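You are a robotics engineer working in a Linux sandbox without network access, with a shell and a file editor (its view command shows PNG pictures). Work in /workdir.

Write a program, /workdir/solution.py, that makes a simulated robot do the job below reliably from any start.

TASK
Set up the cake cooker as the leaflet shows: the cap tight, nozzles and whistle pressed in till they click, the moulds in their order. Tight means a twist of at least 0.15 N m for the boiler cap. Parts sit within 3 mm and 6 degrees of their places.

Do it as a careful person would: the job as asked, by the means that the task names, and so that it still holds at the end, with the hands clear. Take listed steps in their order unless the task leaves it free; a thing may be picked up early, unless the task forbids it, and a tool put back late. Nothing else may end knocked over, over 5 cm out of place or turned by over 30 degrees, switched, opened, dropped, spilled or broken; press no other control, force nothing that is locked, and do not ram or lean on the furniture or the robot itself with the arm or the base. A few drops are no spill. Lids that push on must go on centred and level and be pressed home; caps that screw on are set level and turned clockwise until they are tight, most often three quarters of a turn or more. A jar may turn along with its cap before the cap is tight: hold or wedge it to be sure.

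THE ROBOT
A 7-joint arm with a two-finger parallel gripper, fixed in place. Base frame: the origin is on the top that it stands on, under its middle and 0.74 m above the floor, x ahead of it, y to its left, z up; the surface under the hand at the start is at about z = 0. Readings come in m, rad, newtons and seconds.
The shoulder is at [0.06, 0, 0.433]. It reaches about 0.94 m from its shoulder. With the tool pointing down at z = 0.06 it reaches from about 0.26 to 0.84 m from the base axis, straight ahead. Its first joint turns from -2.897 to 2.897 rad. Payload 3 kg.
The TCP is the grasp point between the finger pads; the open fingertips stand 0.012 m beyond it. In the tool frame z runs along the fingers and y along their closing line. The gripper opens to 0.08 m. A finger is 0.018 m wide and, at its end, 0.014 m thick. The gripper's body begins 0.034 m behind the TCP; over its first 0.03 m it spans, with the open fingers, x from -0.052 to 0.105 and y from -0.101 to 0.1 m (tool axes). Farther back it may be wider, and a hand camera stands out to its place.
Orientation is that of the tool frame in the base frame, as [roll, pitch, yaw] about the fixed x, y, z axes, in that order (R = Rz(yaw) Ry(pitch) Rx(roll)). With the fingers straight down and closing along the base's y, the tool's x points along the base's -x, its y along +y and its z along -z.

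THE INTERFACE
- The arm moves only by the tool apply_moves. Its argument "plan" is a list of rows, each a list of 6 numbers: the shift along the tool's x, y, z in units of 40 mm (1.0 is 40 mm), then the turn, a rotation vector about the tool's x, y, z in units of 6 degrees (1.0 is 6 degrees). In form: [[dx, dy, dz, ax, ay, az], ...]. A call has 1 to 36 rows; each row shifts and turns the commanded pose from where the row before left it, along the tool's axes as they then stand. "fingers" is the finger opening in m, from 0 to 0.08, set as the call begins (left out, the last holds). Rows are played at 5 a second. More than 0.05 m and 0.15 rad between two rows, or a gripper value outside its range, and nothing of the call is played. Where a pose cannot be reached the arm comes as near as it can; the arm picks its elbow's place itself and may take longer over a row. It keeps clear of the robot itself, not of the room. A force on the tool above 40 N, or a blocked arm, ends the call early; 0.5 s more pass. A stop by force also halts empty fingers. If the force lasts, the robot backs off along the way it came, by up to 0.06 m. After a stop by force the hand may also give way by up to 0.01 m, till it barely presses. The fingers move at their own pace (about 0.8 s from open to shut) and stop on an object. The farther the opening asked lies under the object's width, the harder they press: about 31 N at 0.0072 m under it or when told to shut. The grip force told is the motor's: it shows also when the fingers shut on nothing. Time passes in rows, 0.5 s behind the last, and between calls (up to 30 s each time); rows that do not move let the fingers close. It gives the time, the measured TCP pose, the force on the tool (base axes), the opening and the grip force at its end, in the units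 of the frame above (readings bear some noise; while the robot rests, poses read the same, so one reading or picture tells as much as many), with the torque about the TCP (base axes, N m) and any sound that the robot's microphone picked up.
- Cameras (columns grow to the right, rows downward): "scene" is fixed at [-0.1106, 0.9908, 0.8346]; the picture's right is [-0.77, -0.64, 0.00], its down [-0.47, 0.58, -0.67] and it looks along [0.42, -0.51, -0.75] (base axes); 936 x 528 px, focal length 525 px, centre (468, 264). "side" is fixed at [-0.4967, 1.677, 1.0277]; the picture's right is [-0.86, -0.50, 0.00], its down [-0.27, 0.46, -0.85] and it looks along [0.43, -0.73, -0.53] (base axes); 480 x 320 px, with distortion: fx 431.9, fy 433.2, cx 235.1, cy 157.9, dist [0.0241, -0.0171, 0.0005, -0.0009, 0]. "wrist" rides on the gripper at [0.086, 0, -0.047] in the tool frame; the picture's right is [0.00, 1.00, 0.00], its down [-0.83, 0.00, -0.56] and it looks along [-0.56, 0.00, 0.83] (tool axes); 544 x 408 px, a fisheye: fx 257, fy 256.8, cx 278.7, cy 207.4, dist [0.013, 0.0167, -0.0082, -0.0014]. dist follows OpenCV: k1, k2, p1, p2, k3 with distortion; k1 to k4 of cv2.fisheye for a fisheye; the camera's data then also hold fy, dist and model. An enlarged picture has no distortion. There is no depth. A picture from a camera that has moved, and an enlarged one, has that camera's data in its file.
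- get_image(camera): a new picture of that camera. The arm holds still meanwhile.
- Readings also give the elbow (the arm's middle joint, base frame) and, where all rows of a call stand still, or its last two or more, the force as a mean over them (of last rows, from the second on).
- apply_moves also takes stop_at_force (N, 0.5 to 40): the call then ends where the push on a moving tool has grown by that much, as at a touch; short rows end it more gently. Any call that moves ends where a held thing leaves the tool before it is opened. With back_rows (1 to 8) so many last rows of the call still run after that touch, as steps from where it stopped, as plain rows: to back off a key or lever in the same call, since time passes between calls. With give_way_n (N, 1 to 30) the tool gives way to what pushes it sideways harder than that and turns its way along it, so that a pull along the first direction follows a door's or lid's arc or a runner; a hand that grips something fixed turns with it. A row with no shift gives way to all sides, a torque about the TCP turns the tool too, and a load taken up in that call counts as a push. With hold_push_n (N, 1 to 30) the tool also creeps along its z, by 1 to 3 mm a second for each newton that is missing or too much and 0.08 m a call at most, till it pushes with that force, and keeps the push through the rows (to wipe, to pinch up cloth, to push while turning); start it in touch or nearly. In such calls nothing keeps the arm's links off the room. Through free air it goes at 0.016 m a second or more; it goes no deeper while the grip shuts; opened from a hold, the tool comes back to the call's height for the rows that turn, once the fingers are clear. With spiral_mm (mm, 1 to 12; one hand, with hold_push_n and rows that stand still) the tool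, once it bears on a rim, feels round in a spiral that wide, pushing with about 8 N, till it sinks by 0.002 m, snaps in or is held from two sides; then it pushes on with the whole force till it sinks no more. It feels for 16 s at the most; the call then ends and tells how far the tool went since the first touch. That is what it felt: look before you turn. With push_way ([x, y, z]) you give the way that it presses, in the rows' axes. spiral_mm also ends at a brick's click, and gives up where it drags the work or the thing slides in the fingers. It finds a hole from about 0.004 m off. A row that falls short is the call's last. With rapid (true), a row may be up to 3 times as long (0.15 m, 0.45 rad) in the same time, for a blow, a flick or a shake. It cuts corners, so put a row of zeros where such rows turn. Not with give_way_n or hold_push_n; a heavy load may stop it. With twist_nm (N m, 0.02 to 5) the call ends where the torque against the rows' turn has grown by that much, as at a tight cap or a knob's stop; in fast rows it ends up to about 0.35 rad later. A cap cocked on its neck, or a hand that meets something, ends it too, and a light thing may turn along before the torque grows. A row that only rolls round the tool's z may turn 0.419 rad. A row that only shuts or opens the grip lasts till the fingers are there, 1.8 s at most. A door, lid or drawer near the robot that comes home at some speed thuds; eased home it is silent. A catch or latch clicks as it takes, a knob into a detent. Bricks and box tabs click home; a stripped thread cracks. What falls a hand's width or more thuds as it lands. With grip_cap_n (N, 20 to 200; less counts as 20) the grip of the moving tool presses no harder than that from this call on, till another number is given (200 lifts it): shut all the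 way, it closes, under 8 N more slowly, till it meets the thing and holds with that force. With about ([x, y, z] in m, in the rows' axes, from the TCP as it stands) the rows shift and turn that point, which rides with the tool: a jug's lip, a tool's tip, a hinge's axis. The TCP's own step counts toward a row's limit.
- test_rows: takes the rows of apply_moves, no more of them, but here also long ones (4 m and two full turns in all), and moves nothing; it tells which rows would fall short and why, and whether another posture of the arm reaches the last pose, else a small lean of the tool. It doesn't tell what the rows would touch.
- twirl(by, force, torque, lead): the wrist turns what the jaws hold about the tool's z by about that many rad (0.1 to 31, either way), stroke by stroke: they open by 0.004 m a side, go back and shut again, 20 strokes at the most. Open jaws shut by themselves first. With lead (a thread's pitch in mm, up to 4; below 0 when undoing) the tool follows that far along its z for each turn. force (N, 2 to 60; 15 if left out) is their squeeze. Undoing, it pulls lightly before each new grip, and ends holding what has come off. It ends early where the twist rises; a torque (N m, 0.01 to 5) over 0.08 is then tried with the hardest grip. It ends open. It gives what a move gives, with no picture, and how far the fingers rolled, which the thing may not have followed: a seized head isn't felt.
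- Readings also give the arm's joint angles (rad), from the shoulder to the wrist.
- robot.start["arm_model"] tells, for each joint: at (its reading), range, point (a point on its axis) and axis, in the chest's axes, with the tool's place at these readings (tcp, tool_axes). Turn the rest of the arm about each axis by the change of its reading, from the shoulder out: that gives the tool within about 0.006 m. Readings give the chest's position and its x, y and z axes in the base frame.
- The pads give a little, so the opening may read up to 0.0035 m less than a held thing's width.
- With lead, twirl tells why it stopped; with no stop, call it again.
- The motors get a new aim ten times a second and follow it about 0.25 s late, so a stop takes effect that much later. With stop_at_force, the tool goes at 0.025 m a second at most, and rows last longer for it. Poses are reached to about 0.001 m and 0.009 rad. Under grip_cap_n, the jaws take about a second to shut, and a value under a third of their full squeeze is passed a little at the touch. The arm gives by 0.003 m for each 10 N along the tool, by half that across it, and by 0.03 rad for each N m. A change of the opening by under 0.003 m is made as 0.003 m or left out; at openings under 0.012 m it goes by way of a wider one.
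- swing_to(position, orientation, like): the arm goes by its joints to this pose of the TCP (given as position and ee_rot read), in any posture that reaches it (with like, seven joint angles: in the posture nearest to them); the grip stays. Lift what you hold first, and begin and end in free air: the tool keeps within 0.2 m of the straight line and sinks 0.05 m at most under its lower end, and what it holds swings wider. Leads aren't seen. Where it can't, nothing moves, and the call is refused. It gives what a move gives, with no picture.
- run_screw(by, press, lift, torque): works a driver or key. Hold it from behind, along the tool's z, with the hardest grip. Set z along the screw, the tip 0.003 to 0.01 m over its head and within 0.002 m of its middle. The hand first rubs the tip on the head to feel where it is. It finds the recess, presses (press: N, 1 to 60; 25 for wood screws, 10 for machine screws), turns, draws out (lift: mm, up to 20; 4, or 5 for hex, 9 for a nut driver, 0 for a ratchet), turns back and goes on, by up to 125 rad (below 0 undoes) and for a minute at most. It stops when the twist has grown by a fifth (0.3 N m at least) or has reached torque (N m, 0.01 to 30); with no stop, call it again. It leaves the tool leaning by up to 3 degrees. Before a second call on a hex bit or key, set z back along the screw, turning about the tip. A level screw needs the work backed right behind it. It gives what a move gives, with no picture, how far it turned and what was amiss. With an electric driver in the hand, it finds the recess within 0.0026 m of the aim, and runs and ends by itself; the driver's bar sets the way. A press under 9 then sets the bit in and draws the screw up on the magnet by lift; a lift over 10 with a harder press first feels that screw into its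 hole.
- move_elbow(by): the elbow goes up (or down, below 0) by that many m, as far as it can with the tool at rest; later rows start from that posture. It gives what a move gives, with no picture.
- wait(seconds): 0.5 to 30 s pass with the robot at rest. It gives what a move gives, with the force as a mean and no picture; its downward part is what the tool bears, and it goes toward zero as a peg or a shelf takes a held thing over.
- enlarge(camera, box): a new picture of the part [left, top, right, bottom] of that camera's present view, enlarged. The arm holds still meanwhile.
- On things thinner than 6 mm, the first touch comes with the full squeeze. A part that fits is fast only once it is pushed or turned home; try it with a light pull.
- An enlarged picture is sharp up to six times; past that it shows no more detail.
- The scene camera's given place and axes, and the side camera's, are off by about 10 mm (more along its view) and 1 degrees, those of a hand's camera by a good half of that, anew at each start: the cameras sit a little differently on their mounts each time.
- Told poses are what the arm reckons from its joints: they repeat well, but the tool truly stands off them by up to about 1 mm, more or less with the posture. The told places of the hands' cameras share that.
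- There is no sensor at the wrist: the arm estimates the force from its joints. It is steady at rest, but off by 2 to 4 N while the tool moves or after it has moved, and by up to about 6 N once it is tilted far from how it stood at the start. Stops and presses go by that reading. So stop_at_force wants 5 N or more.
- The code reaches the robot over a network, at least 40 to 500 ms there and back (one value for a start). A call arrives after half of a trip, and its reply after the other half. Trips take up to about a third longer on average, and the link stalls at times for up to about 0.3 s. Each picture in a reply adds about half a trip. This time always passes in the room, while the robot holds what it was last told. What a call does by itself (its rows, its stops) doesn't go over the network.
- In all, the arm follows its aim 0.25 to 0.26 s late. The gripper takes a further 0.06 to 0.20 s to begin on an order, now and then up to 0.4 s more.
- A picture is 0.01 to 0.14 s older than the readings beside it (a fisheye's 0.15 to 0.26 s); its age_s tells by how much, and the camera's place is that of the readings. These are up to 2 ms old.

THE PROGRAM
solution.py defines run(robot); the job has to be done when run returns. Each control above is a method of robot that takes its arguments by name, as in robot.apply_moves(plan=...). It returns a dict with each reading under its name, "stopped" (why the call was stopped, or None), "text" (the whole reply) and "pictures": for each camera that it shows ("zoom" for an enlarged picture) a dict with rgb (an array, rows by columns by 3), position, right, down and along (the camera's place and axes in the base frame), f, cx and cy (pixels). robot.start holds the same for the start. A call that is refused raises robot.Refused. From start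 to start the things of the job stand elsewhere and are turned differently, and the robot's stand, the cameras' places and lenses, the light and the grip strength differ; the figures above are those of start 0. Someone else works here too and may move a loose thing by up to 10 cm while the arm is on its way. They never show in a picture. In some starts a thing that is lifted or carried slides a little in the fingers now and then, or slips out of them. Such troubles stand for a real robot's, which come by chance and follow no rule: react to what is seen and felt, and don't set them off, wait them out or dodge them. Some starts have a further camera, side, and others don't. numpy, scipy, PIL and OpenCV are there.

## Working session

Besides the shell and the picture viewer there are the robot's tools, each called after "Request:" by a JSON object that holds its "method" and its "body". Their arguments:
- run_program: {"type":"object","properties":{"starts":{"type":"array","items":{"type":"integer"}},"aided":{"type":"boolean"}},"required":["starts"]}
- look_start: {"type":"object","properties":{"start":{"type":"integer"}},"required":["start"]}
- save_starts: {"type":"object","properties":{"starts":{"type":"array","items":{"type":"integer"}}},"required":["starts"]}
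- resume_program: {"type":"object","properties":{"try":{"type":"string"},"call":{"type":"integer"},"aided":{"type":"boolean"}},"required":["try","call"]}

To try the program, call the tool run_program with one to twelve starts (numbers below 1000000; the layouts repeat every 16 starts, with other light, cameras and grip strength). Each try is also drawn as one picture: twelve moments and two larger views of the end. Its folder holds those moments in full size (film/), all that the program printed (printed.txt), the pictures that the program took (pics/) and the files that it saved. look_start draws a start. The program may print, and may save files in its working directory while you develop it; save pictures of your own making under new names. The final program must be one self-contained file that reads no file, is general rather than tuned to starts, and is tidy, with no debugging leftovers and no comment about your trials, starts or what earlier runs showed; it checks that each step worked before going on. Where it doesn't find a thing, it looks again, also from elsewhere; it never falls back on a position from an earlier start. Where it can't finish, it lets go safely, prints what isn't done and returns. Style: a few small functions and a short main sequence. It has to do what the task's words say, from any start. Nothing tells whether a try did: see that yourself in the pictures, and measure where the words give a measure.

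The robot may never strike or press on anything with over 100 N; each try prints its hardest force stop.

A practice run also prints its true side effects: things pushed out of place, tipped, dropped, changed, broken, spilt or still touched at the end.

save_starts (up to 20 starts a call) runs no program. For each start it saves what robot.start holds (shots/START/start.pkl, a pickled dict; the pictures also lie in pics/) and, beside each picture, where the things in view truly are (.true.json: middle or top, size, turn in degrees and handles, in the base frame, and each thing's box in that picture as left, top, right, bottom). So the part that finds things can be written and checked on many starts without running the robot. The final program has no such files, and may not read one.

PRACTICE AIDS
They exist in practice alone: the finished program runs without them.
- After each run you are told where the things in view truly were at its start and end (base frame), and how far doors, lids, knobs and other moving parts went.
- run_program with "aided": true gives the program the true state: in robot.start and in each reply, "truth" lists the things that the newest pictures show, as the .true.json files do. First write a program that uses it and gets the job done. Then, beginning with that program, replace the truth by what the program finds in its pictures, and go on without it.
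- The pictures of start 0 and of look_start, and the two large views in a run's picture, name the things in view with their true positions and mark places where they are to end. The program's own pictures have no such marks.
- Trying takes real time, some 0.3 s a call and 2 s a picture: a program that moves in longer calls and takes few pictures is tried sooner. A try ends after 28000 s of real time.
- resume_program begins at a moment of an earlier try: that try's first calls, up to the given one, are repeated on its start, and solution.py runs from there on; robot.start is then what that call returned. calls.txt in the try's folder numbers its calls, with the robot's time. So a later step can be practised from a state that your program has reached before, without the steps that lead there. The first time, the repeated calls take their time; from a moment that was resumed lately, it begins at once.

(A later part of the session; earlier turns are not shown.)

Request:
{"method": "run_program", "body": {"starts": [66,67,69,71,75,76], "aided": true}}

```text
start 66: the program ran to its end; ended at 736 s after 457 calls; force stops 0; side effects: putu nozzle0 on the floor; picture: runs/017_start66/film.png
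truly, at the start (base frame, m): cake boiler middle [0.292, 0.367, 0.05], turned -93.0 degrees; green bamboo mould middle [0.38, 0.07, 0.038], turned -90.0 degrees; mould lid middle [0.25, 0.15, 0.023], turned -90.0 degrees; pink bamboo mould middle [0.38, -0.01, 0.038], turned -90.0 degrees; mould lid middle [0.25, 0.07, 0.023], turned -90.0 degrees; yellow bamboo mould middle [0.417, 0.186, 0.038], turned -52.0 degrees; mould lid middle [0.25, -0.01, 0.023], turned -90.0 degrees; cake pusher middle [0.26, 0.707, 0.051], turned 80.0 degrees; steam nozzle middle [0.184, 0.802, 0.018], turned 175.0 degrees; steam nozzle middle [0.168, 0.682, 0.024], turned -180.0 degrees; steam nozzle middle [0.239, 0.622, 0.024], turned 70.0 degrees; boiler cap middle [0.291, 0.546, 0.018], turned -94.0 degrees; bamboo whistle middle [0.395, 0.73, 0.059], turned -90.0 degrees; nozzle board middle [0.31, 0.65, 0.013], turned -90.0 degrees
truly, at the end (base frame, m): cake boiler middle [0.292, 0.368, 0.05], turned -93.0 degrees; green bamboo mould middle [0.38, 0.07, 0.038], turned -90.0 degrees; mould lid middle [0.25, 0.15, 0.023], turned -90.0 degrees; pink bamboo mould middle [0.38, -0.01, 0.038], turned -90.0 degrees; mould lid middle [0.25, 0.07, 0.023], turned -90.0 degrees; yellow bamboo mould middle [0.417, 0.186, 0.038], turned -52.0 degrees; mould lid middle [0.25, -0.01, 0.023], turned -90.0 degrees; cake pusher middle [0.337, 0.37, 0.127], turned 63.0 degrees; steam nozzle middle [0.884, 1.212, -0.721], turned 119.0 degrees; steam nozzle middle [0.26, 0.37, 0.102], turned 140.0 degrees; steam nozzle middle [0.264, 0.445, 0.102], turned 75.0 degrees; boiler cap middle [0.331, 0.286, 0.096], turned -123.0 degrees; bamboo whistle middle [0.343, 0.45, 0.135], turned -100.0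 degrees
TROUBLE stopped in row 14: the arm was blocked (forearm on something outside); the commanded pose is now the measured one [0.307 0.688 0.036] t 509.3
TROUBLE stopped in row 4: the held thing left the tool; the commanded pose is now the measured one [0.183 0.811 0.169] t 565.1
TROUBLE can't find a nozzle [-0.092  0.463  0.444] t 731.8
Gave up: can't find a nozzle. Not done: nozzle, green mould, pink mould, yellow mould, lid, lid, lid

start 67: the program ran to its end; ended at 671 s after 449 calls; force stops 0; side effects: none; picture: runs/017_start67/film.png
truly, at the start (base frame, m): cake boiler middle [0.27, 0.31, 0.05], turned -90.0 degrees; green bamboo mould middle [0.38, 0.02, 0.038], turned -90.0 degrees; mould lid middle [0.25, 0.1, 0.023], turned -90.0 degrees; pink bamboo mould middle [0.38, -0.06, 0.038], turned -90.0 degrees; mould lid middle [0.25, 0.02, 0.023], turned -90.0 degrees; yellow bamboo mould middle [0.408, 0.31, 0.034], turned 114.0 degrees; mould lid middle [0.25, -0.06, 0.023], turned -90.0 degrees; cake pusher middle [0.392, 0.737, 0.051], turned 38.0 degrees; steam nozzle middle [0.21, 0.473, 0.024], turned -1.0 degrees; steam nozzle middle [0.127, 0.694, 0.015], turned 134.0 degrees; steam nozzle middle [0.192, 0.547, 0.024], turned 51.0 degrees; boiler cap middle [0.413, 0.389, 0.009], turned -58.0 degrees; bamboo whistle middle [0.395, 0.68, 0.059], turned -90.0 degrees; nozzle board middle [0.31, 0.6, 0.013], turned -90.0 degrees; cake cooker leaflet middle [0.578, 0.337, 0.133], turned -91.0 degrees
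truly, at the end (base frame, m): cake boiler middle [0.269, 0.31, 0.05], turned -90.0 degrees; green bamboo mould middle [0.238, 0.385, 0.136], turned -30.0 degrees; mould lid middle [0.239, 0.385, 0.177], turned -50.0 degrees; pink bamboo mould middle [0.237, 0.311, 0.136], turned 11.0 degrees; mould lid middle [0.237, 0.309, 0.177], turned -30.0 degrees; yellow bamboo mould middle [0.238, 0.236, 0.136], turned 128.0 degrees; mould lid middle [0.237, 0.235, 0.177], turned -11.0 degrees; cake pusher middle [0.316, 0.314, 0.127], turned 6.0 degrees; steam nozzle middle [0.238, 0.385, 0.102], turned 8.0 degrees; steam nozzle middle [0.237, 0.235, 0.102], turned 158.0 degrees; steam nozzle middle [0.237, 0.31, 0.102], turned 1.0 degrees; boiler cap middle [0.313, 0.23, 0.096], turned -179.0 degrees; bamboo whistle middle [0.316, 0.395, 0.135], turned -100.0 degrees; cake cooker leaflet middle [0.578, 0.337, 0.133], turned -91.0 degrees; nozzle board middle [0.31, 0.6, 0.013], turned -90.0 degrees; mould tray middle [0.31, 0.02, 0.007], turned -90.0 degrees
The cake cooker is set up.

start 69: the program ran to its end; ended at 757 s after 463 calls; force stops 0; side effects: none; picture: runs/017_start69/film.png
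truly, at the start (base frame, m): cake boiler middle [0.276, 0.307, 0.05], turned -85.0 degrees; green bamboo mould middle [0.38, 0.02, 0.038], turned -90.0 degrees; mould lid middle [0.25, 0.1, 0.023], turned -90.0 degrees; pink bamboo mould middle [0.38, -0.06, 0.038], turned -90.0 degrees; mould lid middle [0.25, 0.02, 0.023], turned -90.0 degrees; yellow bamboo mould middle [0.439, 0.317, 0.034], turned -110.0 degrees; mould lid middle [0.25, -0.06, 0.023], turned -90.0 degrees; cake pusher middle [0.312, 0.717, 0.051], turned 107.0 degrees; steam nozzle middle [0.213, 0.575, 0.024], turned -90.0 degrees; steam nozzle middle [0.197, 0.489, 0.024], turned 77.0 degrees; steam nozzle middle [0.126, 0.695, 0.015], turned 140.0 degrees; boiler cap middle [0.422, 0.41, 0.009], turned -20.0 degrees; bamboo whistle middle [0.376, 0.673, 0.059], turned -92.0 degrees; mould tray middle [0.31, 0.02, 0.007], turned -90.0 degrees
truly, at the end (base frame, m): cake boiler middle [0.275, 0.308, 0.05], turned -85.0 degrees; green bamboo mould middle [0.236, 0.38, 0.136], turned -61.0 degrees; mould lid middle [0.237, 0.381, 0.177], turned -49.0 degrees; pink bamboo mould middle [0.244, 0.305, 0.136], turned -51.0 degrees; mould lid middle [0.243, 0.305, 0.177], turned -40.0 degrees; yellow bamboo mould middle [0.251, 0.23, 0.136], turned 179.0 degrees; mould lid middle [0.251, 0.23, 0.177], turned -24.0 degrees; cake pusher middle [0.321, 0.316, 0.127], turned 87.0 degrees; steam nozzle middle [0.243, 0.305, 0.102], turned -36.0 degrees; steam nozzle middle [0.237, 0.38, 0.102], turned 116.0 degrees; steam nozzle middle [0.25, 0.23, 0.102], turned 160.0 degrees; boiler cap middle [0.326, 0.232, 0.096], turned -31.0 degrees; bamboo whistle middle [0.314, 0.396, 0.135], turned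 -102.0 degrees; cake cooker leaflet middle [0.582, 0.351, 0.133], turned -88.0 degrees; nozzle board middle [0.287, 0.597, 0.013], turned -92.0 degrees; mould tray middle [0.31, 0.02, 0.007], turned -90.0 degrees
The cake cooker is set up.

start 71: the program ran to its end; ended at 1743 s after 1075 calls; force stops 0; side effects: none; picture: runs/017_start71/film.png
truly, at the start (base frame, m): cake boiler middle [0.27, 0.31, 0.05], turned -90.0 degrees; green bamboo mould middle [0.38, 0.02, 0.038], turned -90.0 degrees; mould lid middle [0.25, 0.1, 0.023], turned -90.0 degrees; pink bamboo mould middle [0.38, -0.06, 0.038], turned -90.0 degrees; mould lid middle [0.25, 0.02, 0.023], turned -90.0 degrees; yellow bamboo mould middle [0.408, 0.373, 0.034], turned -37.0 degrees; mould lid middle [0.25, -0.06, 0.023], turned -90.0 degrees; cake pusher middle [0.503, 0.7, 0.01], turned 83.0 degrees; steam nozzle middle [0.195, 0.71, 0.024], turned 77.0 degrees; steam nozzle middle [0.213, 0.636, 0.024], turned 161.0 degrees; steam nozzle middle [0.19, 0.533, 0.024], turned -175.0 degrees; boiler cap middle [0.432, 0.521, 0.018], turned 113.0 degrees; bamboo whistle middle [0.395, 0.68, 0.059], turned -90.0 degrees; cake cooker leaflet middle [0.584, 0.281, 0.133], turned -91.0 degrees; mould tray middle [0.31, 0.02, 0.007], turned -90.0 degrees
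truly, at the end (base frame, m): cake boiler middle [0.269, 0.31, 0.05], turned -90.0 degrees; green bamboo mould middle [0.38, 0.02, 0.038], turned -90.0 degrees; mould lid middle [0.25, 0.1, 0.023], turned -90.0 degrees; pink bamboo mould middle [0.38, -0.06, 0.038], turned -90.0 degrees; mould lid middle [0.25, 0.02, 0.023], turned -90.0 degrees; yellow bamboo mould middle [0.408, 0.373, 0.034], turned -37.0 degrees; mould lid middle [0.25, -0.06, 0.023], turned -90.0 degrees; cake pusher middle [0.503, 0.7, 0.01], turned 83.0 degrees; steam nozzle middle [0.195, 0.71, 0.024], turned 77.0 degrees; steam nozzle middle [0.331, 0.518, 0.024], turned 149.0 degrees; steam nozzle middle [0.19, 0.533, 0.024], turned -175.0 degrees; boiler cap middle [0.313, 0.23, 0.096], turned 24.0 degrees; bamboo whistle middle [0.316, 0.395, 0.135], turned -100.0 degrees; nozzle board middle [0.31, 0.6, 0.013], turned -90.0 degrees; cake cooker leaflet middle [0.584, 0.281, 0.133], turned -91.0 degrees
TROUBLE out of reach, approached as far as the arm can [0.485 0.699 0.031] t 436.5
TROUBLE the nozzle had to be set aside first [0.33  0.518 0.085] t 483.4
TROUBLE the nozzle had to be set aside first [0.33  0.519 0.086] t 537.3
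TROUBLE the nozzle had to be set aside first [0.329 0.519 0.086] t 587.2
TROUBLE the nozzle had to be set aside first [0.33  0.519 0.087] t 639.7
TROUBLE the nozzle had to be set aside first [0.33  0.519 0.087] t 691.8
TROUBLE the nozzle had to be set aside first [0.329 0.518 0.085] t 742.8
TROUBLE the nozzle had to be set aside first [0.33  0.519 0.086] t 795.2
TROUBLE the nozzle had to be set aside first [0.33  0.518 0.086] t 847.3
TROUBLE the nozzle had to be set aside first [0.33  0.519 0.086] t 900.5
TROUBLE the nozzle had to be set aside first [0.33  0.519 0.086] t 957.1
TROUBLE the nozzle had to be set aside first [0.33  0.52  0.086] t 1007.3
TROUBLE the nozzle had to be set aside first [0.33  0.518 0.087] t 1061.6
TROUBLE the nozzle had to be set aside first [0.33  0.519 0.086] t 1116.8
TROUBLE the nozzle had to be set aside first [0.33  0.519 0.085] t 1168.0
TROUBLE the nozzle had to be set aside first [0.329 0.519 0.086] t 1221.5
TROUBLE the nozzle had to be set aside first [0.329 0.519 0.086] t 1271.9
TROUBLE the nozzle had to be set aside first [0.33  0.519 0.086] t 1324.3
TROUBLE the nozzle had to be set aside first [0.33  0.52  0.087] t 1377.3
TROUBLE the nozzle had to be set aside first [0.33  0.519 0.086] t 1428.4
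TROUBLE the nozzle had to be set aside first [0.329 0.519 0.088] t 1480.8
TROUBLE the nozzle had to be set aside first [0.329 0.52  0.087] t 1536.8
TROUBLE the nozzle had to be set aside first [0.33  0.519 0.086] t 1591.5
TROUBLE the nozzle had to be set aside first [0.329 0.52  0.087] t 1642.6
TROUBLE the nozzle had to be set aside first [0.33  0.518 0.086] t 1694.6
TROUBLE stopped in row 2: the arm was blocked (hand on something outside); the commanded pose is now the measured one [0.332 0.522 0.029] t 1739.5
Gave up: stopped in row 2: the arm was blocked (hand on something outside); the commanded pose is now the measured one. Not done: pusher, nozzle, nozzle, nozzle, green mould, pink mould, yellow mould, lid, lid, lid

start 75: the program ran to its end; ended at 750 s after 487 calls; force stops 0; side effects: none; picture: runs/017_start75/film.png
truly, at the start (base frame, m): cake boiler middle [0.27, 0.31, 0.05], turned -90.0 degrees; green bamboo mould middle [0.38, 0.02, 0.038], turned -90.0 degrees; mould lid middle [0.25, 0.1, 0.023], turned -90.0 degrees; pink bamboo mould middle [0.38, -0.06, 0.038], turned -90.0 degrees; mould lid middle [0.25, 0.02, 0.023], turned -90.0 degrees; yellow bamboo mould middle [0.394, 0.355, 0.034], turned -113.0 degrees; mould lid middle [0.25, -0.06, 0.023], turned -90.0 degrees; cake pusher middle [0.326, 0.545, 0.051], turned 162.0 degrees; steam nozzle middle [0.167, 0.733, 0.024], turned 107.0 degrees; steam nozzle middle [0.25, 0.686, 0.024], turned 8.0 degrees; steam nozzle middle [0.177, 0.489, 0.024], turned 90.0 degrees; boiler cap middle [0.428, 0.261, 0.009], turned -78.0 degrees; bamboo whistle middle [0.389, 0.675, 0.059], turned -91.0 degrees
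truly, at the end (base frame, m): cake boiler middle [0.27, 0.31, 0.05], turned -90.0 degrees; green bamboo mould middle [0.237, 0.384, 0.136], turned -30.0 degrees; mould lid middle [0.237, 0.384, 0.177], turned -60.0 degrees; pink bamboo mould middle [0.237, 0.31, 0.136], turned 1.0 degrees; mould lid middle [0.238, 0.308, 0.177], turned -30.0 degrees; yellow bamboo mould middle [0.237, 0.234, 0.136], turned -92.0 degrees; mould lid middle [0.238, 0.234, 0.177], turned -20.0 degrees; cake pusher middle [0.315, 0.314, 0.127], turned -159.0 degrees; steam nozzle middle [0.238, 0.235, 0.102], turned -57.0 degrees; steam nozzle middle [0.238, 0.31, 0.102], turned -24.0 degrees; steam nozzle middle [0.238, 0.385, 0.102], turned 80.0 degrees; boiler cap middle [0.314, 0.23, 0.096], turned -147.0 degrees; bamboo whistle middle [0.316, 0.395, 0.135], turned -100.0 degrees; cake cooker leaflet middle [0.575, 0.298, 0.133], turned -90.0 degrees; nozzle board middle [0.303, 0.596, 0.013], turned -91.0 degrees; mould tray middle [0.31, 0.02, 0.007], turned -90.0 degrees
The cake cooker is set up.

start 76: the program ran to its end; ended at 879 s after 508 calls; force stops 0; side effects: none; picture: runs/017_start76/film.png
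truly, at the start (base frame, m): cake boiler middle [0.349, -0.058, 0.05], turned -66.0 degrees; green bamboo mould middle [0.212, -0.325, 0.038], turned -135.0 degrees; mould lid middle [0.177, -0.177, 0.023], turned -135.0 degrees; pink bamboo mould middle [0.156, -0.382, 0.038], turned -135.0 degrees; mould lid middle [0.12, -0.233, 0.023], turned -135.0 degrees; yellow bamboo mould middle [0.261, -0.22, 0.038], turned -146.0 degrees; mould lid middle [0.064, -0.29, 0.023], turned -135.0 degrees; cake pusher middle [0.638, 0.018, 0.051], turned -125.0 degrees; steam nozzle middle [0.491, 0.298, 0.015], turned 33.0 degrees; steam nozzle middle [0.553, 0.225, 0.024], turned 20.0 degrees; steam nozzle middle [0.411, 0.158, 0.024], turned 167.0 degrees; boiler cap middle [0.489, 0.095, 0.018], turned -94.0 degrees; bamboo whistle middle [0.689, 0.131, 0.059], turned -135.0 degrees; cake cooker leaflet middle [0.551, -0.254, 0.133], turned -135.0 degrees; mould tray middle [0.163, -0.276, 0.007], turned -135.0 degrees
truly, at the end (base frame, m): cake boiler middle [0.349, -0.058, 0.05], turned -66.0 degrees; green bamboo mould middle [0.289, -0.003, 0.136], turned -53.0 degrees; mould lid middle [0.289, -0.003, 0.177], turned -74.0 degrees; pink bamboo mould middle [0.319, -0.071, 0.136], turned -84.0 degrees; mould lid middle [0.32, -0.071, 0.177], turned -75.0 degrees; yellow bamboo mould middle [0.351, -0.139, 0.136], turned -114.0 degrees; mould lid middle [0.35, -0.139, 0.177], turned -75.0 degrees; cake pusher middle [0.388, -0.034, 0.127], turned -134.0 degrees; steam nozzle middle [0.351, -0.14, 0.102], turned -5.0 degrees; steam nozzle middle [0.32, -0.071, 0.102], turned -124.0 degrees; steam nozzle middle [0.289, -0.003, 0.102], turned 168.0 degrees;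 boiler cap middle [0.422, -0.113, 0.096], turned -113.0 degrees; bamboo whistle middle [0.356, 0.038, 0.135], turned -134.0 degrees; cake cooker leaflet middle [0.551, -0.254, 0.133], turned -135.0 degrees; nozzle board middle [0.573, 0.134, 0.013], turned -135.0 degrees
TROUBLE the part isn't in the fingers as it should be [ 0.261 -0.219  0.062] t 666.9
The cake cooker is set up.
```

```bash
cd /workdir; grep -n "TROUBLE" runs/017_start66/log.txt | cut -c1-60; awk '/STEP nozzle/{c++} c>=3' runs/017_start66/log.txt | head -62 | cut -c1-200
```

```text
356:   TROUBLE stopped in row 14: the arm was blocked (forea
389:   TROUBLE stopped in row 4: the held thing left the too
468:   TROUBLE can't find a nozzle [-0.092  0.463  0.444] t 
   STEP nozzle t 477.6 cpu 29
   plan nozzle True 3.68 [ 1.42  0.81  0.02 -0.11 -0.46 -3.21] [ 1.22  0.73  0.03 -0.13 -0.7  -2.81] best 3.68
      . t=482.3 n=3 {'fingers': 0.0534} p=[0.2599, 0.3701, 0.1753] F=[0.8, 1.4, 0.4] T=[-0.12, 0.21, -0.1] w=0.053 q=[2.1, 0.3, -0.9, 2.6, 0.7, 0.4, -0.2] 
      . t=483.4 n=2  p=[0.2598, 0.3704, 0.1987] F=[0.2, 0.8, -0.8] T=[0.01, 0.0, -0.2] w=0.053 q=[2.2, 0.3, -1.0, 2.6, 0.6, 0.4, -0.1] 
      . t=490.7 n=33  p=[0.1806, 0.7981, 0.1976] F=[1.3, 1.7, -0.3] T=[-0.3, 0.04, -0.23] w=0.053 q=[1.5, 0.9, -0.0, 1.4, -0.2, 0.4, -3.0] 
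      . t=492.2 n=4  p=[0.1804, 0.797, 0.0883] F=[0.5, 1.5, -0.8] T=[-0.21, 0.15, -0.1] w=0.053 q=[1.5, 1.2, -0.1, 1.2, -0.2, 0.3, -3.0] 
   dump 33 examine
   examine nozzle [-0.41  0.35  0.06] tilt 49.4 48.0 belief 0.82
      . t=493.6 n=2  p=[0.1798, 0.7991, 0.0483] F=[0.9, 2.0, 0.6] T=[-0.29, 0.17, -0.32] w=0.053 q=[1.5, 1.3, -0.1, 1.1, -0.2, 0.2, -3.0] 
      . t=494.9 n=3  p=[0.1795, 0.7978, 0.0484] F=[0.1, 2.3, -0.7] T=[-0.28, 0.11, -0.29] w=0.053 q=[1.5, 1.3, -0.1, 1.2, -0.2, 0.2, -3.0] 
      . t=497.0 n=6 {'stop_at_force': 8} p=[0.183, 0.7978, 0.0231] F=[1.6, 2.5, 0.3] T=[-0.45, 0.2, -0.15] w=0.053 q=[1.5, 1.4, -0.1, 1.1, -0.2, 0.2, -3.0] 
      . t=498.2 n=3  p=[0.1825, 0.7973, 0.0234] F=[-0.1, 2.2, -0.5] T=[-0.32, -0.09, -0.31] w=0.053 q=[1.5, 1.4, -0.1, 1.1, -0.2, 0.2, -3.0] 
      . t=499.9 n=3 {'fingers': 0.0} p=[0.1825, 0.7973, 0.0233] F=[-0.2, 2.5, -0.4] T=[-0.33, -0.1, -0.32] w=0.0429 q=[1.5, 1.4, -0.1, 1.1, -0.2, 0.2, -3.0] 
      . t=501.2 n=3  p=[0.1818, 0.7969, 0.0525] F=[0.7, 2.4, -0.8] T=[-0.37, 0.01, -0.22] w=0.0429 q=[1.5, 1.3, -0.1, 1.2, -0.2, 0.2, -3.0] 
      . t=502.8 n=4  p=[0.1815, 0.7975, 0.1442] F=[0.5, 2.4, -0.7] T=[-0.26, 0.03, -0.21] w=0.0429 q=[1.5, 1.1, -0.1, 1.4, -0.2, 0.3, -3.0] 
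      . t=504.6 n=6  p=[0.308, 0.6851, 0.1428] F=[1.0, 2.6, -0.6] T=[-0.38, 0.09, -0.25] w=0.0429 q=[1.5, 0.9, -0.3, 1.8, -0.0, -0.3, -2.6] 
      . t=505.9 n=3  p=[0.3074, 0.6849, 0.0657] F=[0.5, 1.6, -1.6] T=[-0.18, -0.02, -0.17] w=0.0429 q=[1.5, 1.1, -0.3, 1.7, -0.0, -0.3, -2.6] 
      . t=509.3 n=14 {'stop_at_force': 6} p=[0.3066, 0.688, 0.0358] F=[1.2, 0.8, -1.7] T=[-0.06, 0.01, -0.26] w=0.0429 q=[1.5, 1.2, -0.3, 1.6, -0.0, -0.4, -2.5] {'stopped': 'stopped in row 14: the arm
   TROUBLE stopped in row 14: the arm was blocked (forearm on something outside); the commanded pose is now the measured one [0.307 0.688 0.036] t 509.3
      . t=510.4 n=2  p=[0.3067, 0.6879, 0.0358] F=[1.2, 1.3, -1.2] T=[-0.12, 0.03, -0.26] w=0.0429 q=[1.5, 1.2, -0.3, 1.6, -0.0, -0.4, -2.5] 
      . t=511.9 n=4  p=[0.3068, 0.688, 0.1423] F=[0.2, 0.4, -1.8] T=[-0.33, 0.04, -0.3] w=0.0429 q=[1.5, 0.9, -0.3, 1.8, -0.1, -0.3, -2.5] 
      . t=513.8 n=6  p=[0.1833, 0.7976, 0.1441] F=[0.6, 1.3, -0.2] T=[-0.11, 0.06, -0.27] w=0.0429 q=[1.4, 1.1, -0.0, 1.3, -0.3, 0.3, -2.9] 
      . t=515.1 n=3  p=[0.1822, 0.7972, 0.0585] F=[0.0, 1.8, -1.1] T=[-0.21, -0.13, -0.23] w=0.0429 q=[1.4, 1.3, -0.0, 1.2, -0.3, 0.2, -2.9] 
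      . t=518.6 n=14 {'stop_at_force': 6} p=[0.1831, 0.7983, 0.0238] F=[0.0, 1.8, 1.3] T=[-0.36, -0.07, -0.39] w=0.0429 q=[1.4, 1.4, -0.0, 1.1, -0.3, 0.2, -2.9] {'stopped': 'stopped in row 14: the for
      . t=520.1 n=3 {'fingers': 0.0529} p=[0.1823, 0.7976, 0.0238] F=[0.5, 2.1, -0.1] T=[-0.39, 0.02, -0.3] w=0.0528 q=[1.4, 1.4, -0.0, 1.1, -0.3, 0.2, -2.9] 
      . t=521.4 n=3  p=[0.179, 0.7977, 0.0833] F=[-0.1, 1.3, -0.6] T=[-0.09, 0.07, -0.21] w=0.0528 q=[1.4, 1.2, -0.0, 1.2, -0.4, 0.2, -2.9] 
   look about [0.307 0.688 0.036]
      . t=522.9 n=3 {'fingers': 0.08} p=[0.1789, 0.7975, 0.0833] F=[0.5, 1.9, -1.3] T=[-0.1, 0.09, -0.21] w=0.0798 q=[1.4, 1.2, -0.0, 1.2, -0.4, 0.2, -2.9] 
      . t=524.5 n=3  p=[0.1795, 0.7976, 0.142] F=[-0.4, 0.7, -0.3] T=[-0.22, -0.04, -0.12] w=0.0798 q=[1.4, 1.1, 0.0, 1.3, -0.4, 0.3, -2.9] 
      . t=526.6 n=7  p=[0.297, 0.6593, 0.2475] F=[-0.8, 1.2, 0.8] T=[-0.3, -0.01, -0.23] w=0.0798 q=[1.1, 0.6, 0.1, 1.7, -0.1, 0.6, -2.9] 
      . t=532.0 n=21  p=[0.3003, 0.6577, 0.2467] F=[1.6, 1.4, 1.6] T=[-0.22, 0.32, -0.04] w=0.0798 q=[1.5, 0.6, -0.3, 1.7, 0.2, 0.7, -1.0] 
      . t=536.5 n=16  p=[0.2903, 0.6605, 0.2469] F=[-0.8, 0.7, 0.9] T=[-0.27, 0.04, -0.14] w=0.0798 q=[1.8, 0.7, -0.6, 1.7, 0.6, 0.8, 0.8] 
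   verify pusher [0. 0. 0.] 0.0 0.0 0.0
   dump 34 stock
   found nozzle [0.1843 0.8022 0.0177] 46 0.62 False
   STEP nozzle t 536.5 cpu 35
   plan nozzle False 7.09 [ 1.42  0.82  0.03 -0.11 -0.25 -3.2 ] [ 0.99  0.35  0.12 -0.94 -0.47 -2.03] best 6.65
      . t=543.1 n=3 {'fingers': 0.0382} p=[0.2904, 0.6604, 0.2469] F=[-0.5, 0.6, 0.7] T=[-0.26, 0.07, -0.15] w=0.0377 q=[1.8, 0.7, -0.6, 1.7, 0.6, 0.8, 0.8] 
      . t=551.1 n=37  p=[0.1814, 0.8118, 0.1387] F=[-0.1, 0.2, -0.8] T=[-0.09, 0.03, -0.23] w=0.0377 q=[1.3, 1.2, 0.2, 1.0, -0.4, 0.7, -3.0] 
      . t=552.0 n=37  p=[0.1812, 0.8119, 0.1387] F=[-0.3, 0.4, -0.8] T=[-0.1, 0.03, -0.21] w=0.0377 q=[1.3, 1.2, 0.2, 1.0, -0.4, 0.7, -3.0] 
      . t=553.1 n=2  p=[0.1803, 0.8109, 0.0951] F=[0.1, 1.0, 0.1] T=[-0.13, 0.2, -0.13] w=0.0377 q=[1.3, 1.3, 0.2, 0.9, -0.4, 0.7, -3.0] 
   dump 35 examine
   examine nozzle [ 0.06  0.27 -0.57] tilt 46.2 44.8 belief 0.83
      . t=554.6 n=2  p=[0.1808, 0.8116, 0.0555] F=[0.1, 0.4, -1.8] T=[-0.19, -0.03, -0.26] w=0.0377 q=[1.3, 1.4, 0.2, 0.8, -0.4, 0.7, -3.0] 
      . t=555.9 n=3  p=[0.1803, 0.8112, 0.0554] F=[-0.4, 2.3, 0.2] T=[-0.45, -0.07, -0.36] w=0.0377 q=[1.3, 1.4, 0.2, 0.8, -0.4, 0.7, -3.0] 
      . t=557.7 n=6 {'stop_at_force': 8} p=[0.1827, 0.8113, 0.0313] F=[1.3, 2.4, -0.6] T=[-0.42, 0.21, -0.19] w=0.0377 q=[1.4, 1.6, 0.2, 0.6, -0.4, 0.7, -3.0] 
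      . t=559.0 n=3  p=[0.1846, 0.8104, 0.0298] F=[0.0, 1.2, -0.3] T=[-0.33, 0.13, -0.04] w=0.0377 q=[1.4, 1.6, 0.2, 0.6, -0.4, 0.7, -3.0] 
      . t=560.3 n=3  p=[0.184, 0.8107, 0.0301] F=[0.7, 1.6, -1.6] T=[-0.28, 0.09, -0.18] w=0.0377 q=[1.4, 1.5, 0.2, 0.6, -0.4, 0.7, -3.0] 
      . t=561.8 n=3 {'fingers': 0.0} p=[0.1829, 0.8113, 0.0305] F=[-0.9, 2.6, -0.3] T=[-0.39, -0.05, -0.23] w=0.027 q=[1.4, 1.6, 0.2, 0.6, -0.4, 0.7, -3.0] 
      . t=563.4 n=4  p=[0.1839, 0.8106, 0.0602] F=[0.4, 0.6, -1.6] T=[-0.21, 0.03, -0.02] w=0.027 q=[1.3, 1.4, 0.2, 0.8, -0.4, 0.7, -3.0] 
      . t=565.1 n=4  p=[0.1833, 0.8108, 0.1688] F=[0.2, 2.1, 1.0] T=[-0.39, 0.08, -0.31] w=0.0 q=[1.3, 1.1, 0.2, 1.1, -0.4, 0.7, -3.0] {'stopped': 'stopped in row 4: the held thing left the tool; the 
   TROUBLE stopped in row 4: the held thing left the tool; the commanded pose is now the measured one [0.183 0.811 0.169] t 565.1
      . t=566.1 n=2  p=[0.1833, 0.8109, 0.1688] F=[0.0, 2.1, 1.0] T=[-0.4, 0.06, -0.32] w=0.0 q=[1.3, 1.1, 0.2, 1.1, -0.4, 0.7, -3.0] {'heard': 'thud, thud'}
      . t=567.6 n=3 {'fingers': 0.01} p=[0.1833, 0.8109, 0.1688] F=[0.0, 2.3, 1.0] T=[-0.43, 0.07, -0.32] w=0.0099 q=[1.3, 1.1, 0.2, 1.1, -0.4, 0.7, -3.0] 
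      . t=568.9 n=3  p=[0.1806, 0.8107, 0.2288] F=[-0.3, 1.7, 0.1] T=[-0.3, -0.02, -0.19] w=0.0099 q=[1.3, 1.0, 0.2, 1.1, -0.4, 0.8, -3.0] 
   look about [0.183 0.811 0.169]
      . t=570.8 n=3 {'fingers': 0.08} p=[0.1804, 0.8107, 0.2284] F=[0.0, 1.6, 0.0] T=[-0.3, 0.01, -0.18] w=0.0801 q=[1.3, 1.0, 0.2, 1.1, -0.4, 0.8, -3.0] 
      . t=573.0 n=5  p=[0.1662, 0.6918, 0.238] F=[1.0, 1.7, -0.9] T=[-0.17, -0.02, -0.18] w=0.0801 q=[1.3, 0.6, 0.1, 2.0, -0.5, 0.0, -2.5] 
      . t=578.4 n=21  p=[0.1694, 0.6915, 0.2378] F=[-0.2, 1.2, 0.2] T=[-0.36, -0.18, -0.14] w=0.0801 q=[1.7, 0.6, -0.3, 1.9, 0.4, 0.2, -1.0] 
      . t=583.1 n=17  p=[0.1596, 0.6924, 0.2378] F=[0.4, 0.7, -0.9] T=[-0.21, 0.11, -0.29] w=0.0801 q=[1.9, 0.7, -0.5, 1.9, 1.0, 0.3, 0.4] 
   verify pusher [0. 0. 0.] 0.0 0.0 0.0
   dump 36 stock
```

```bash
cd /workdir && awk '/STEP pusher/{c++} c>=1' runs/017_start71/log.txt | head -48 | cut -c1-200; tail -12 runs/017_start71/log.txt | cut -c1-200
```

```text
   STEP pusher t 423.8 cpu 22
   plan pusher True 6.0 [ 1.02  0.82  0.02 -0.49 -0.33 -2.17] [1.02 0.61 0.03 0.53 0.33 1.02] best 6.0
      . t=426.2 n=3 {'fingers': 0.020999999999999998} p=[0.3147, 0.395, 0.2315] F=[1.8, -1.3, 0.6] T=[0.37, 0.19, -0.06] w=0.0212 q=[1.6, 0.1, -0.6, 2.6, 0.3, 0.3, -0.3] 
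      . t=431.1 n=21  p=[0.4841, 0.6957, 0.2199] F=[-1.5, -1.2, 0.2] T=[0.29, -0.28, 0.18] w=0.0212 q=[1.3, 1.0, -0.3, 1.2, -0.3, 0.7, -1.8] 
      . t=432.7 n=5  p=[0.4843, 0.6961, 0.0825] F=[1.0, 0.1, 0.4] T=[0.01, 0.02, 0.1] w=0.0212 q=[1.3, 1.4, -0.3, 0.9, -0.4, 0.7, -1.7] 
   dump 15 examine
   examine pusher [ 0.67  3.46 -0.41] tilt 86.3 84.6 belief 0.73
      . t=433.9 n=2  p=[0.4851, 0.7, 0.0418] F=[0.2, -0.9, 0.3] T=[-0.01, -0.18, 0.27] w=0.0212 q=[1.2, 1.6, -0.3, 0.6, -0.4, 0.8, -1.7] 
      . t=435.1 n=3  p=[0.4852, 0.7002, 0.042] F=[0.2, -0.9, 0.5] T=[0.0, -0.17, 0.28] w=0.0212 q=[1.2, 1.6, -0.3, 0.6, -0.4, 0.8, -1.7] 
      . t=436.5 n=6 {'stop_at_force': 8} p=[0.4847, 0.6993, 0.0307] F=[0.2, -1.1, 0.6] T=[0.2, 0.23, 0.41] w=0.0212 q=[1.2, 1.6, -0.3, 0.5, -0.3, 0.8, -1.7] {'out of reach, approached as far as the ar
   TROUBLE out of reach, approached as far as the arm can [0.485 0.699 0.031] t 436.5
      . t=437.5 n=2  p=[0.4847, 0.6992, 0.0305] F=[0.3, -1.0, 0.6] T=[0.2, 0.23, 0.41] w=0.0212 q=[1.2, 1.6, -0.3, 0.5, -0.3, 0.8, -1.7] 
      . t=438.9 n=3 {'fingers': 0.0312} p=[0.4846, 0.6991, 0.0306] F=[1.1, -1.5, 1.1] T=[0.21, 0.1, 0.16] w=0.0312 q=[1.2, 1.7, -0.3, 0.5, -0.3, 0.8, -1.7] 
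      . t=440.1 n=3  p=[0.4841, 0.6992, 0.0912] F=[0.1, -0.6, -0.3] T=[-0.04, -0.16, 0.08] w=0.0312 q=[1.2, 1.3, -0.2, 0.9, -0.5, 0.7, -1.6] 
   look about [0.485 0.699 0.031]
      . t=441.9 n=3 {'fingers': 0.08} p=[0.4843, 0.6989, 0.0907] F=[0.2, -0.7, -0.3] T=[-0.05, -0.15, 0.08] w=0.08 q=[1.2, 1.3, -0.2, 0.9, -0.5, 0.7, -1.6] 
      . t=443.3 n=3  p=[0.4845, 0.6988, 0.1406] F=[0.8, 0.0, 1.4] T=[-0.03, 0.08, 0.09] w=0.08 q=[1.2, 1.2, -0.2, 1.0, -0.5, 0.7, -1.6] 
      . t=445.7 n=9  p=[0.4233, 0.5982, 0.2372] F=[0.1, 0.6, 0.2] T=[-0.14, 0.24, 0.12] w=0.08 q=[0.8, 0.6, 0.2, 1.9, -0.8, 0.0, -2.3] 
      . t=450.8 n=21  p=[0.4278, 0.5957, 0.2372] F=[0.3, -1.2, 0.1] T=[0.23, -0.05, 0.15] w=0.08 q=[1.2, 0.6, -0.1, 1.9, 0.1, 0.2, -0.8] 
      . t=455.1 n=17  p=[0.4191, 0.6016, 0.2377] F=[0.2, -2.4, 0.5] T=[0.3, -0.06, 0.12] w=0.08 q=[1.4, 0.6, -0.3, 1.9, 0.8, 0.2, 0.5] 
   dump 16 stock
   STEP pusher t 455.1 cpu 23
   plan nozzle True 0.45 [ 1.34  0.65  0.02 -0.   -0.   -0.47] [ 1.09  0.58  0.03 -0.28  0.54 -0.48] best 0.45
      . t=459.9 n=3 {'fingers': 0.0534} p=[0.419, 0.6017, 0.2377] F=[0.3, -2.4, 0.5] T=[0.31, -0.05, 0.12] w=0.0528 q=[1.4, 0.6, -0.3, 1.9, 0.8, 0.2, 0.5] 
      . t=463.9 n=17  p=[0.2116, 0.6361, 0.1491] F=[1.7, -2.3, -0.4] T=[0.32, 0.15, 0.32] w=0.0528 q=[1.4, 0.7, -0.1, 1.8, 0.1, 0.6, -0.5] 
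      . t=465.1 n=3  p=[0.2123, 0.6348, 0.0877] F=[0.1, -1.4, 0.1] T=[0.29, -0.14, 0.25] w=0.0528 q=[1.4, 0.9, -0.1, 1.7, 0.2, 0.6, -0.6] 
   dump 17 examine
   examine nozzle [0.1  0.4  0.27] tilt 0.0 0.0 belief 0.86
      . t=466.3 n=2  p=[0.2124, 0.636, 0.048] F=[1.9, -1.2, 0.4] T=[0.23, 0.13, 0.41] w=0.0528 q=[1.4, 1.0, -0.1, 1.7, 0.1, 0.5, -0.6] 
      . t=467.5 n=3  p=[0.2124, 0.6359, 0.0477] F=[1.7, -0.9, 0.1] T=[0.15, 0.18, 0.43] w=0.0528 q=[1.4, 1.0, -0.1, 1.7, 0.2, 0.5, -0.6] 
      . t=469.1 n=5 {'stop_at_force': 8} p=[0.2131, 0.6354, 0.0222] F=[2.5, -1.4, 1.1] T=[0.06, 0.32, 0.25] w=0.0528 q=[1.4, 1.0, -0.1, 1.6, 0.1, 0.5, -0.6] 
      . t=470.3 n=3  p=[0.2128, 0.6356, 0.0226] F=[2.0, -2.6, 0.4] T=[0.19, 0.14, 0.17] w=0.0528 q=[1.4, 1.0, -0.1, 1.6, 0.1, 0.5, -0.6] 
      . t=471.7 n=3 {'fingers': 0.0} p=[0.2129, 0.6356, 0.0225] F=[1.9, -2.7, 0.5] T=[0.18, 0.12, 0.18] w=0.0428 q=[1.4, 1.0, -0.1, 1.6, 0.1, 0.5, -0.6] 
      . t=472.9 n=3  p=[0.2125, 0.6349, 0.0525] F=[0.6, -1.6, -1.3] T=[0.2, 0.11, 0.14] w=0.0428 q=[1.4, 0.9, -0.1, 1.7, 0.1, 0.5, -0.6] 
      . t=474.1 n=3  p=[0.2124, 0.6352, 0.1359] F=[1.3, -2.3, -0.6] T=[0.3, 0.0, 0.19] w=0.0428 q=[1.4, 0.8, -0.1, 1.8, 0.1, 0.6, -0.6] 
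      . t=476.1 n=7  p=[0.3291, 0.5182, 0.135] F=[-1.6, -1.1, -1.2] T=[0.16, -0.08, 0.35] w=0.0428 q=[1.4, 0.9, -0.3, 1.5, 0.0, 1.3, -0.4] 
      . t=477.3 n=3  p=[0.3303, 0.5168, 0.0603] F=[1.1, -1.4, 0.1] T=[0.11, 0.06, 0.16] w=0.0428 q=[1.4, 1.1, -0.3, 1.4, 0.0, 1.2, -0.4] 
      . t=480.8 n=14 {'stop_at_force': 6} p=[0.3299, 0.5192, 0.0244] F=[-0.5, -3.2, 1.0] T=[0.31, -0.01, 0.43] w=0.0428 q=[1.4, 1.1, -0.3, 1.4, 0.0, 1.2, -0.4] {'stopped': 'stopped in row 14: the forc
      . t=482.2 n=3 {'fingers': 0.0528} p=[0.3299, 0.5192, 0.0244] F=[-0.1, -3.0, 0.3] T=[0.32, -0.01, 0.4] w=0.0528 q=[1.4, 1.1, -0.3, 1.4, 0.0, 1.2, -0.4] 
      . t=483.4 n=3  p=[0.3295, 0.5183, 0.0849] F=[0.5, -2.0, 0.6] T=[0.25, -0.08, 0.2] w=0.0528 q=[1.4, 1.0, -0.3, 1.5, -0.0, 1.3, -0.4] 
   TROUBLE the nozzle had to be set aside first [0.33  0.518 0.085] t 483.4
      . t=484.4 n=2  p=[0.3295, 0.5183, 0.0844] F=[0.5, -2.0, 0.5] T=[0.24, -0.08, 0.2] w=0.0528 q=[1.4, 1.0, -0.3, 1.5, -0.0, 1.3, -0.4] 
      . t=485.8 n=3 {'fingers': 0.0628} p=[0.3295, 0.5183, 0.0844] F=[0.5, -2.0, 0.5] T=[0.25, -0.08, 0.2] w=0.0628 q=[1.4, 1.0, -0.3, 1.5, -0.0, 1.3, -0.4] 
      . t=487.1 n=3  p=[0.3295, 0.5184, 0.1445] F=[1.0, -2.4, 0.5] T=[0.3, -0.09, 0.05] w=0.0628 q=[1.4, 0.9, -0.3, 1.5, -0.0, 1.3, -0.4] 
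   look about [0.33  0.518 0.085]
      . t=488.7 n=3 {'fingers': 0.08} p=[0.3296, 0.5182, 0.1439] F=[1.4, -2.7, 0.6] T=[0.23, -0.04, 0.16] w=0.08 q=[1.4, 0.9, -0.3, 1.5, -0.0, 1.3, -0.4] 
      . t=489.9 n=2  p=[0.3298, 0.5182, 0.1716] F=[1.6, -2.0, 0.0] T=[0.14, 0.05, 0.0] w=0.08 q=[1.4, 0.8, -0.3, 1.5, -0.0, 1.4, -0.4] 
      . t=493.9 n=17  p=[0.3228, 0.5186, 0.2466] F=[1.2, -2.7, -1.2] T=[0.45, 0.1, 0.16] w=0.08 q=[1.7, 0.4, -0.6, 2.1, 0.3, 0.7, 1.0] 
      . t=1733.2 n=41  p=[0.3306, 0.516, 0.1734] F=[3.1, -0.9, 1.3] T=[0.1, 0.13, 0.22] w=0.0536 q=[1.1, 0.5, -0.0, 2.1, 0.1, 0.5, -3.6] 
      . t=1734.3 n=3  p=[0.3298, 0.5166, 0.0878] F=[2.7, -0.3, -0.1] T=[0.04, 0.23, 0.25] w=0.0536 q=[0.9, 0.7, 0.1, 2.0, -0.2, 0.4, -3.4] 
   dump 65 examine
   examine nozzle [ 0.27 -0.24 -0.38] tilt 35.3 34.9 belief 0.94
      . t=1735.6 n=2  p=[0.3296, 0.5167, 0.0478] F=[1.2, -1.3, -0.1] T=[0.22, 0.09, 0.31] w=0.0536 q=[0.9, 0.8, 0.1, 2.0, -0.3, 0.3, -3.4] 
      . t=1736.8 n=3  p=[0.3296, 0.5165, 0.0476] F=[1.1, -1.3, -0.1] T=[0.21, 0.08, 0.31] w=0.0536 q=[0.9, 0.8, 0.1, 2.0, -0.3, 0.3, -3.4] 
      . t=1738.6 n=6 {'stop_at_force': 8} p=[0.3325, 0.5206, 0.0285] F=[0.8, -0.5, 0.2] T=[-0.06, 0.04, 0.17] w=0.0536 q=[1.0, 0.9, 0.1, 2.0, -0.3, 0.2, -3.3] {'hardest press of base, trunk or arm so 
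      . t=1739.5 n=3  p=[0.3323, 0.5218, 0.0287] F=[0.9, -0.2, 1.0] T=[-0.08, 0.02, 0.23] w=0.0536 q=[1.0, 0.9, 0.1, 2.0, -0.3, 0.2, -3.3] {'stopped': 'stopped in row 2: the arm was blocked (hand on s
   TROUBLE stopped in row 2: the arm was blocked (hand on something outside); the commanded pose is now the measured one [0.332 0.522 0.029] t 1739.5
      . t=1740.5 n=2  p=[0.3324, 0.5219, 0.0287] F=[0.9, -0.2, 1.0] T=[-0.08, 0.02, 0.23] w=0.0536 q=[1.0, 0.9, 0.1, 2.0, -0.3, 0.2, -3.3] {'hardest press of base, trunk or arm so far': '44 N'}
      . t=1741.8 n=3 {'fingers': 0.0636} p=[0.3322, 0.5219, 0.0291] F=[1.2, -0.5, 0.4] T=[-0.05, 0.09, 0.14] w=0.0636 q=[1.0, 0.9, 0.1, 2.0, -0.3, 0.2, -3.3] {'hardest press of base, trunk or arm so f
      . t=1743.0 n=3  p=[0.3319, 0.5208, 0.0877] F=[1.9, -0.4, -0.5] T=[0.05, 0.23, 0.17] w=0.0636 q=[0.9, 0.7, 0.2, 2.0, -0.3, 0.3, -3.3] {'hardest press of base, trunk or arm so far': '44 N'}
```

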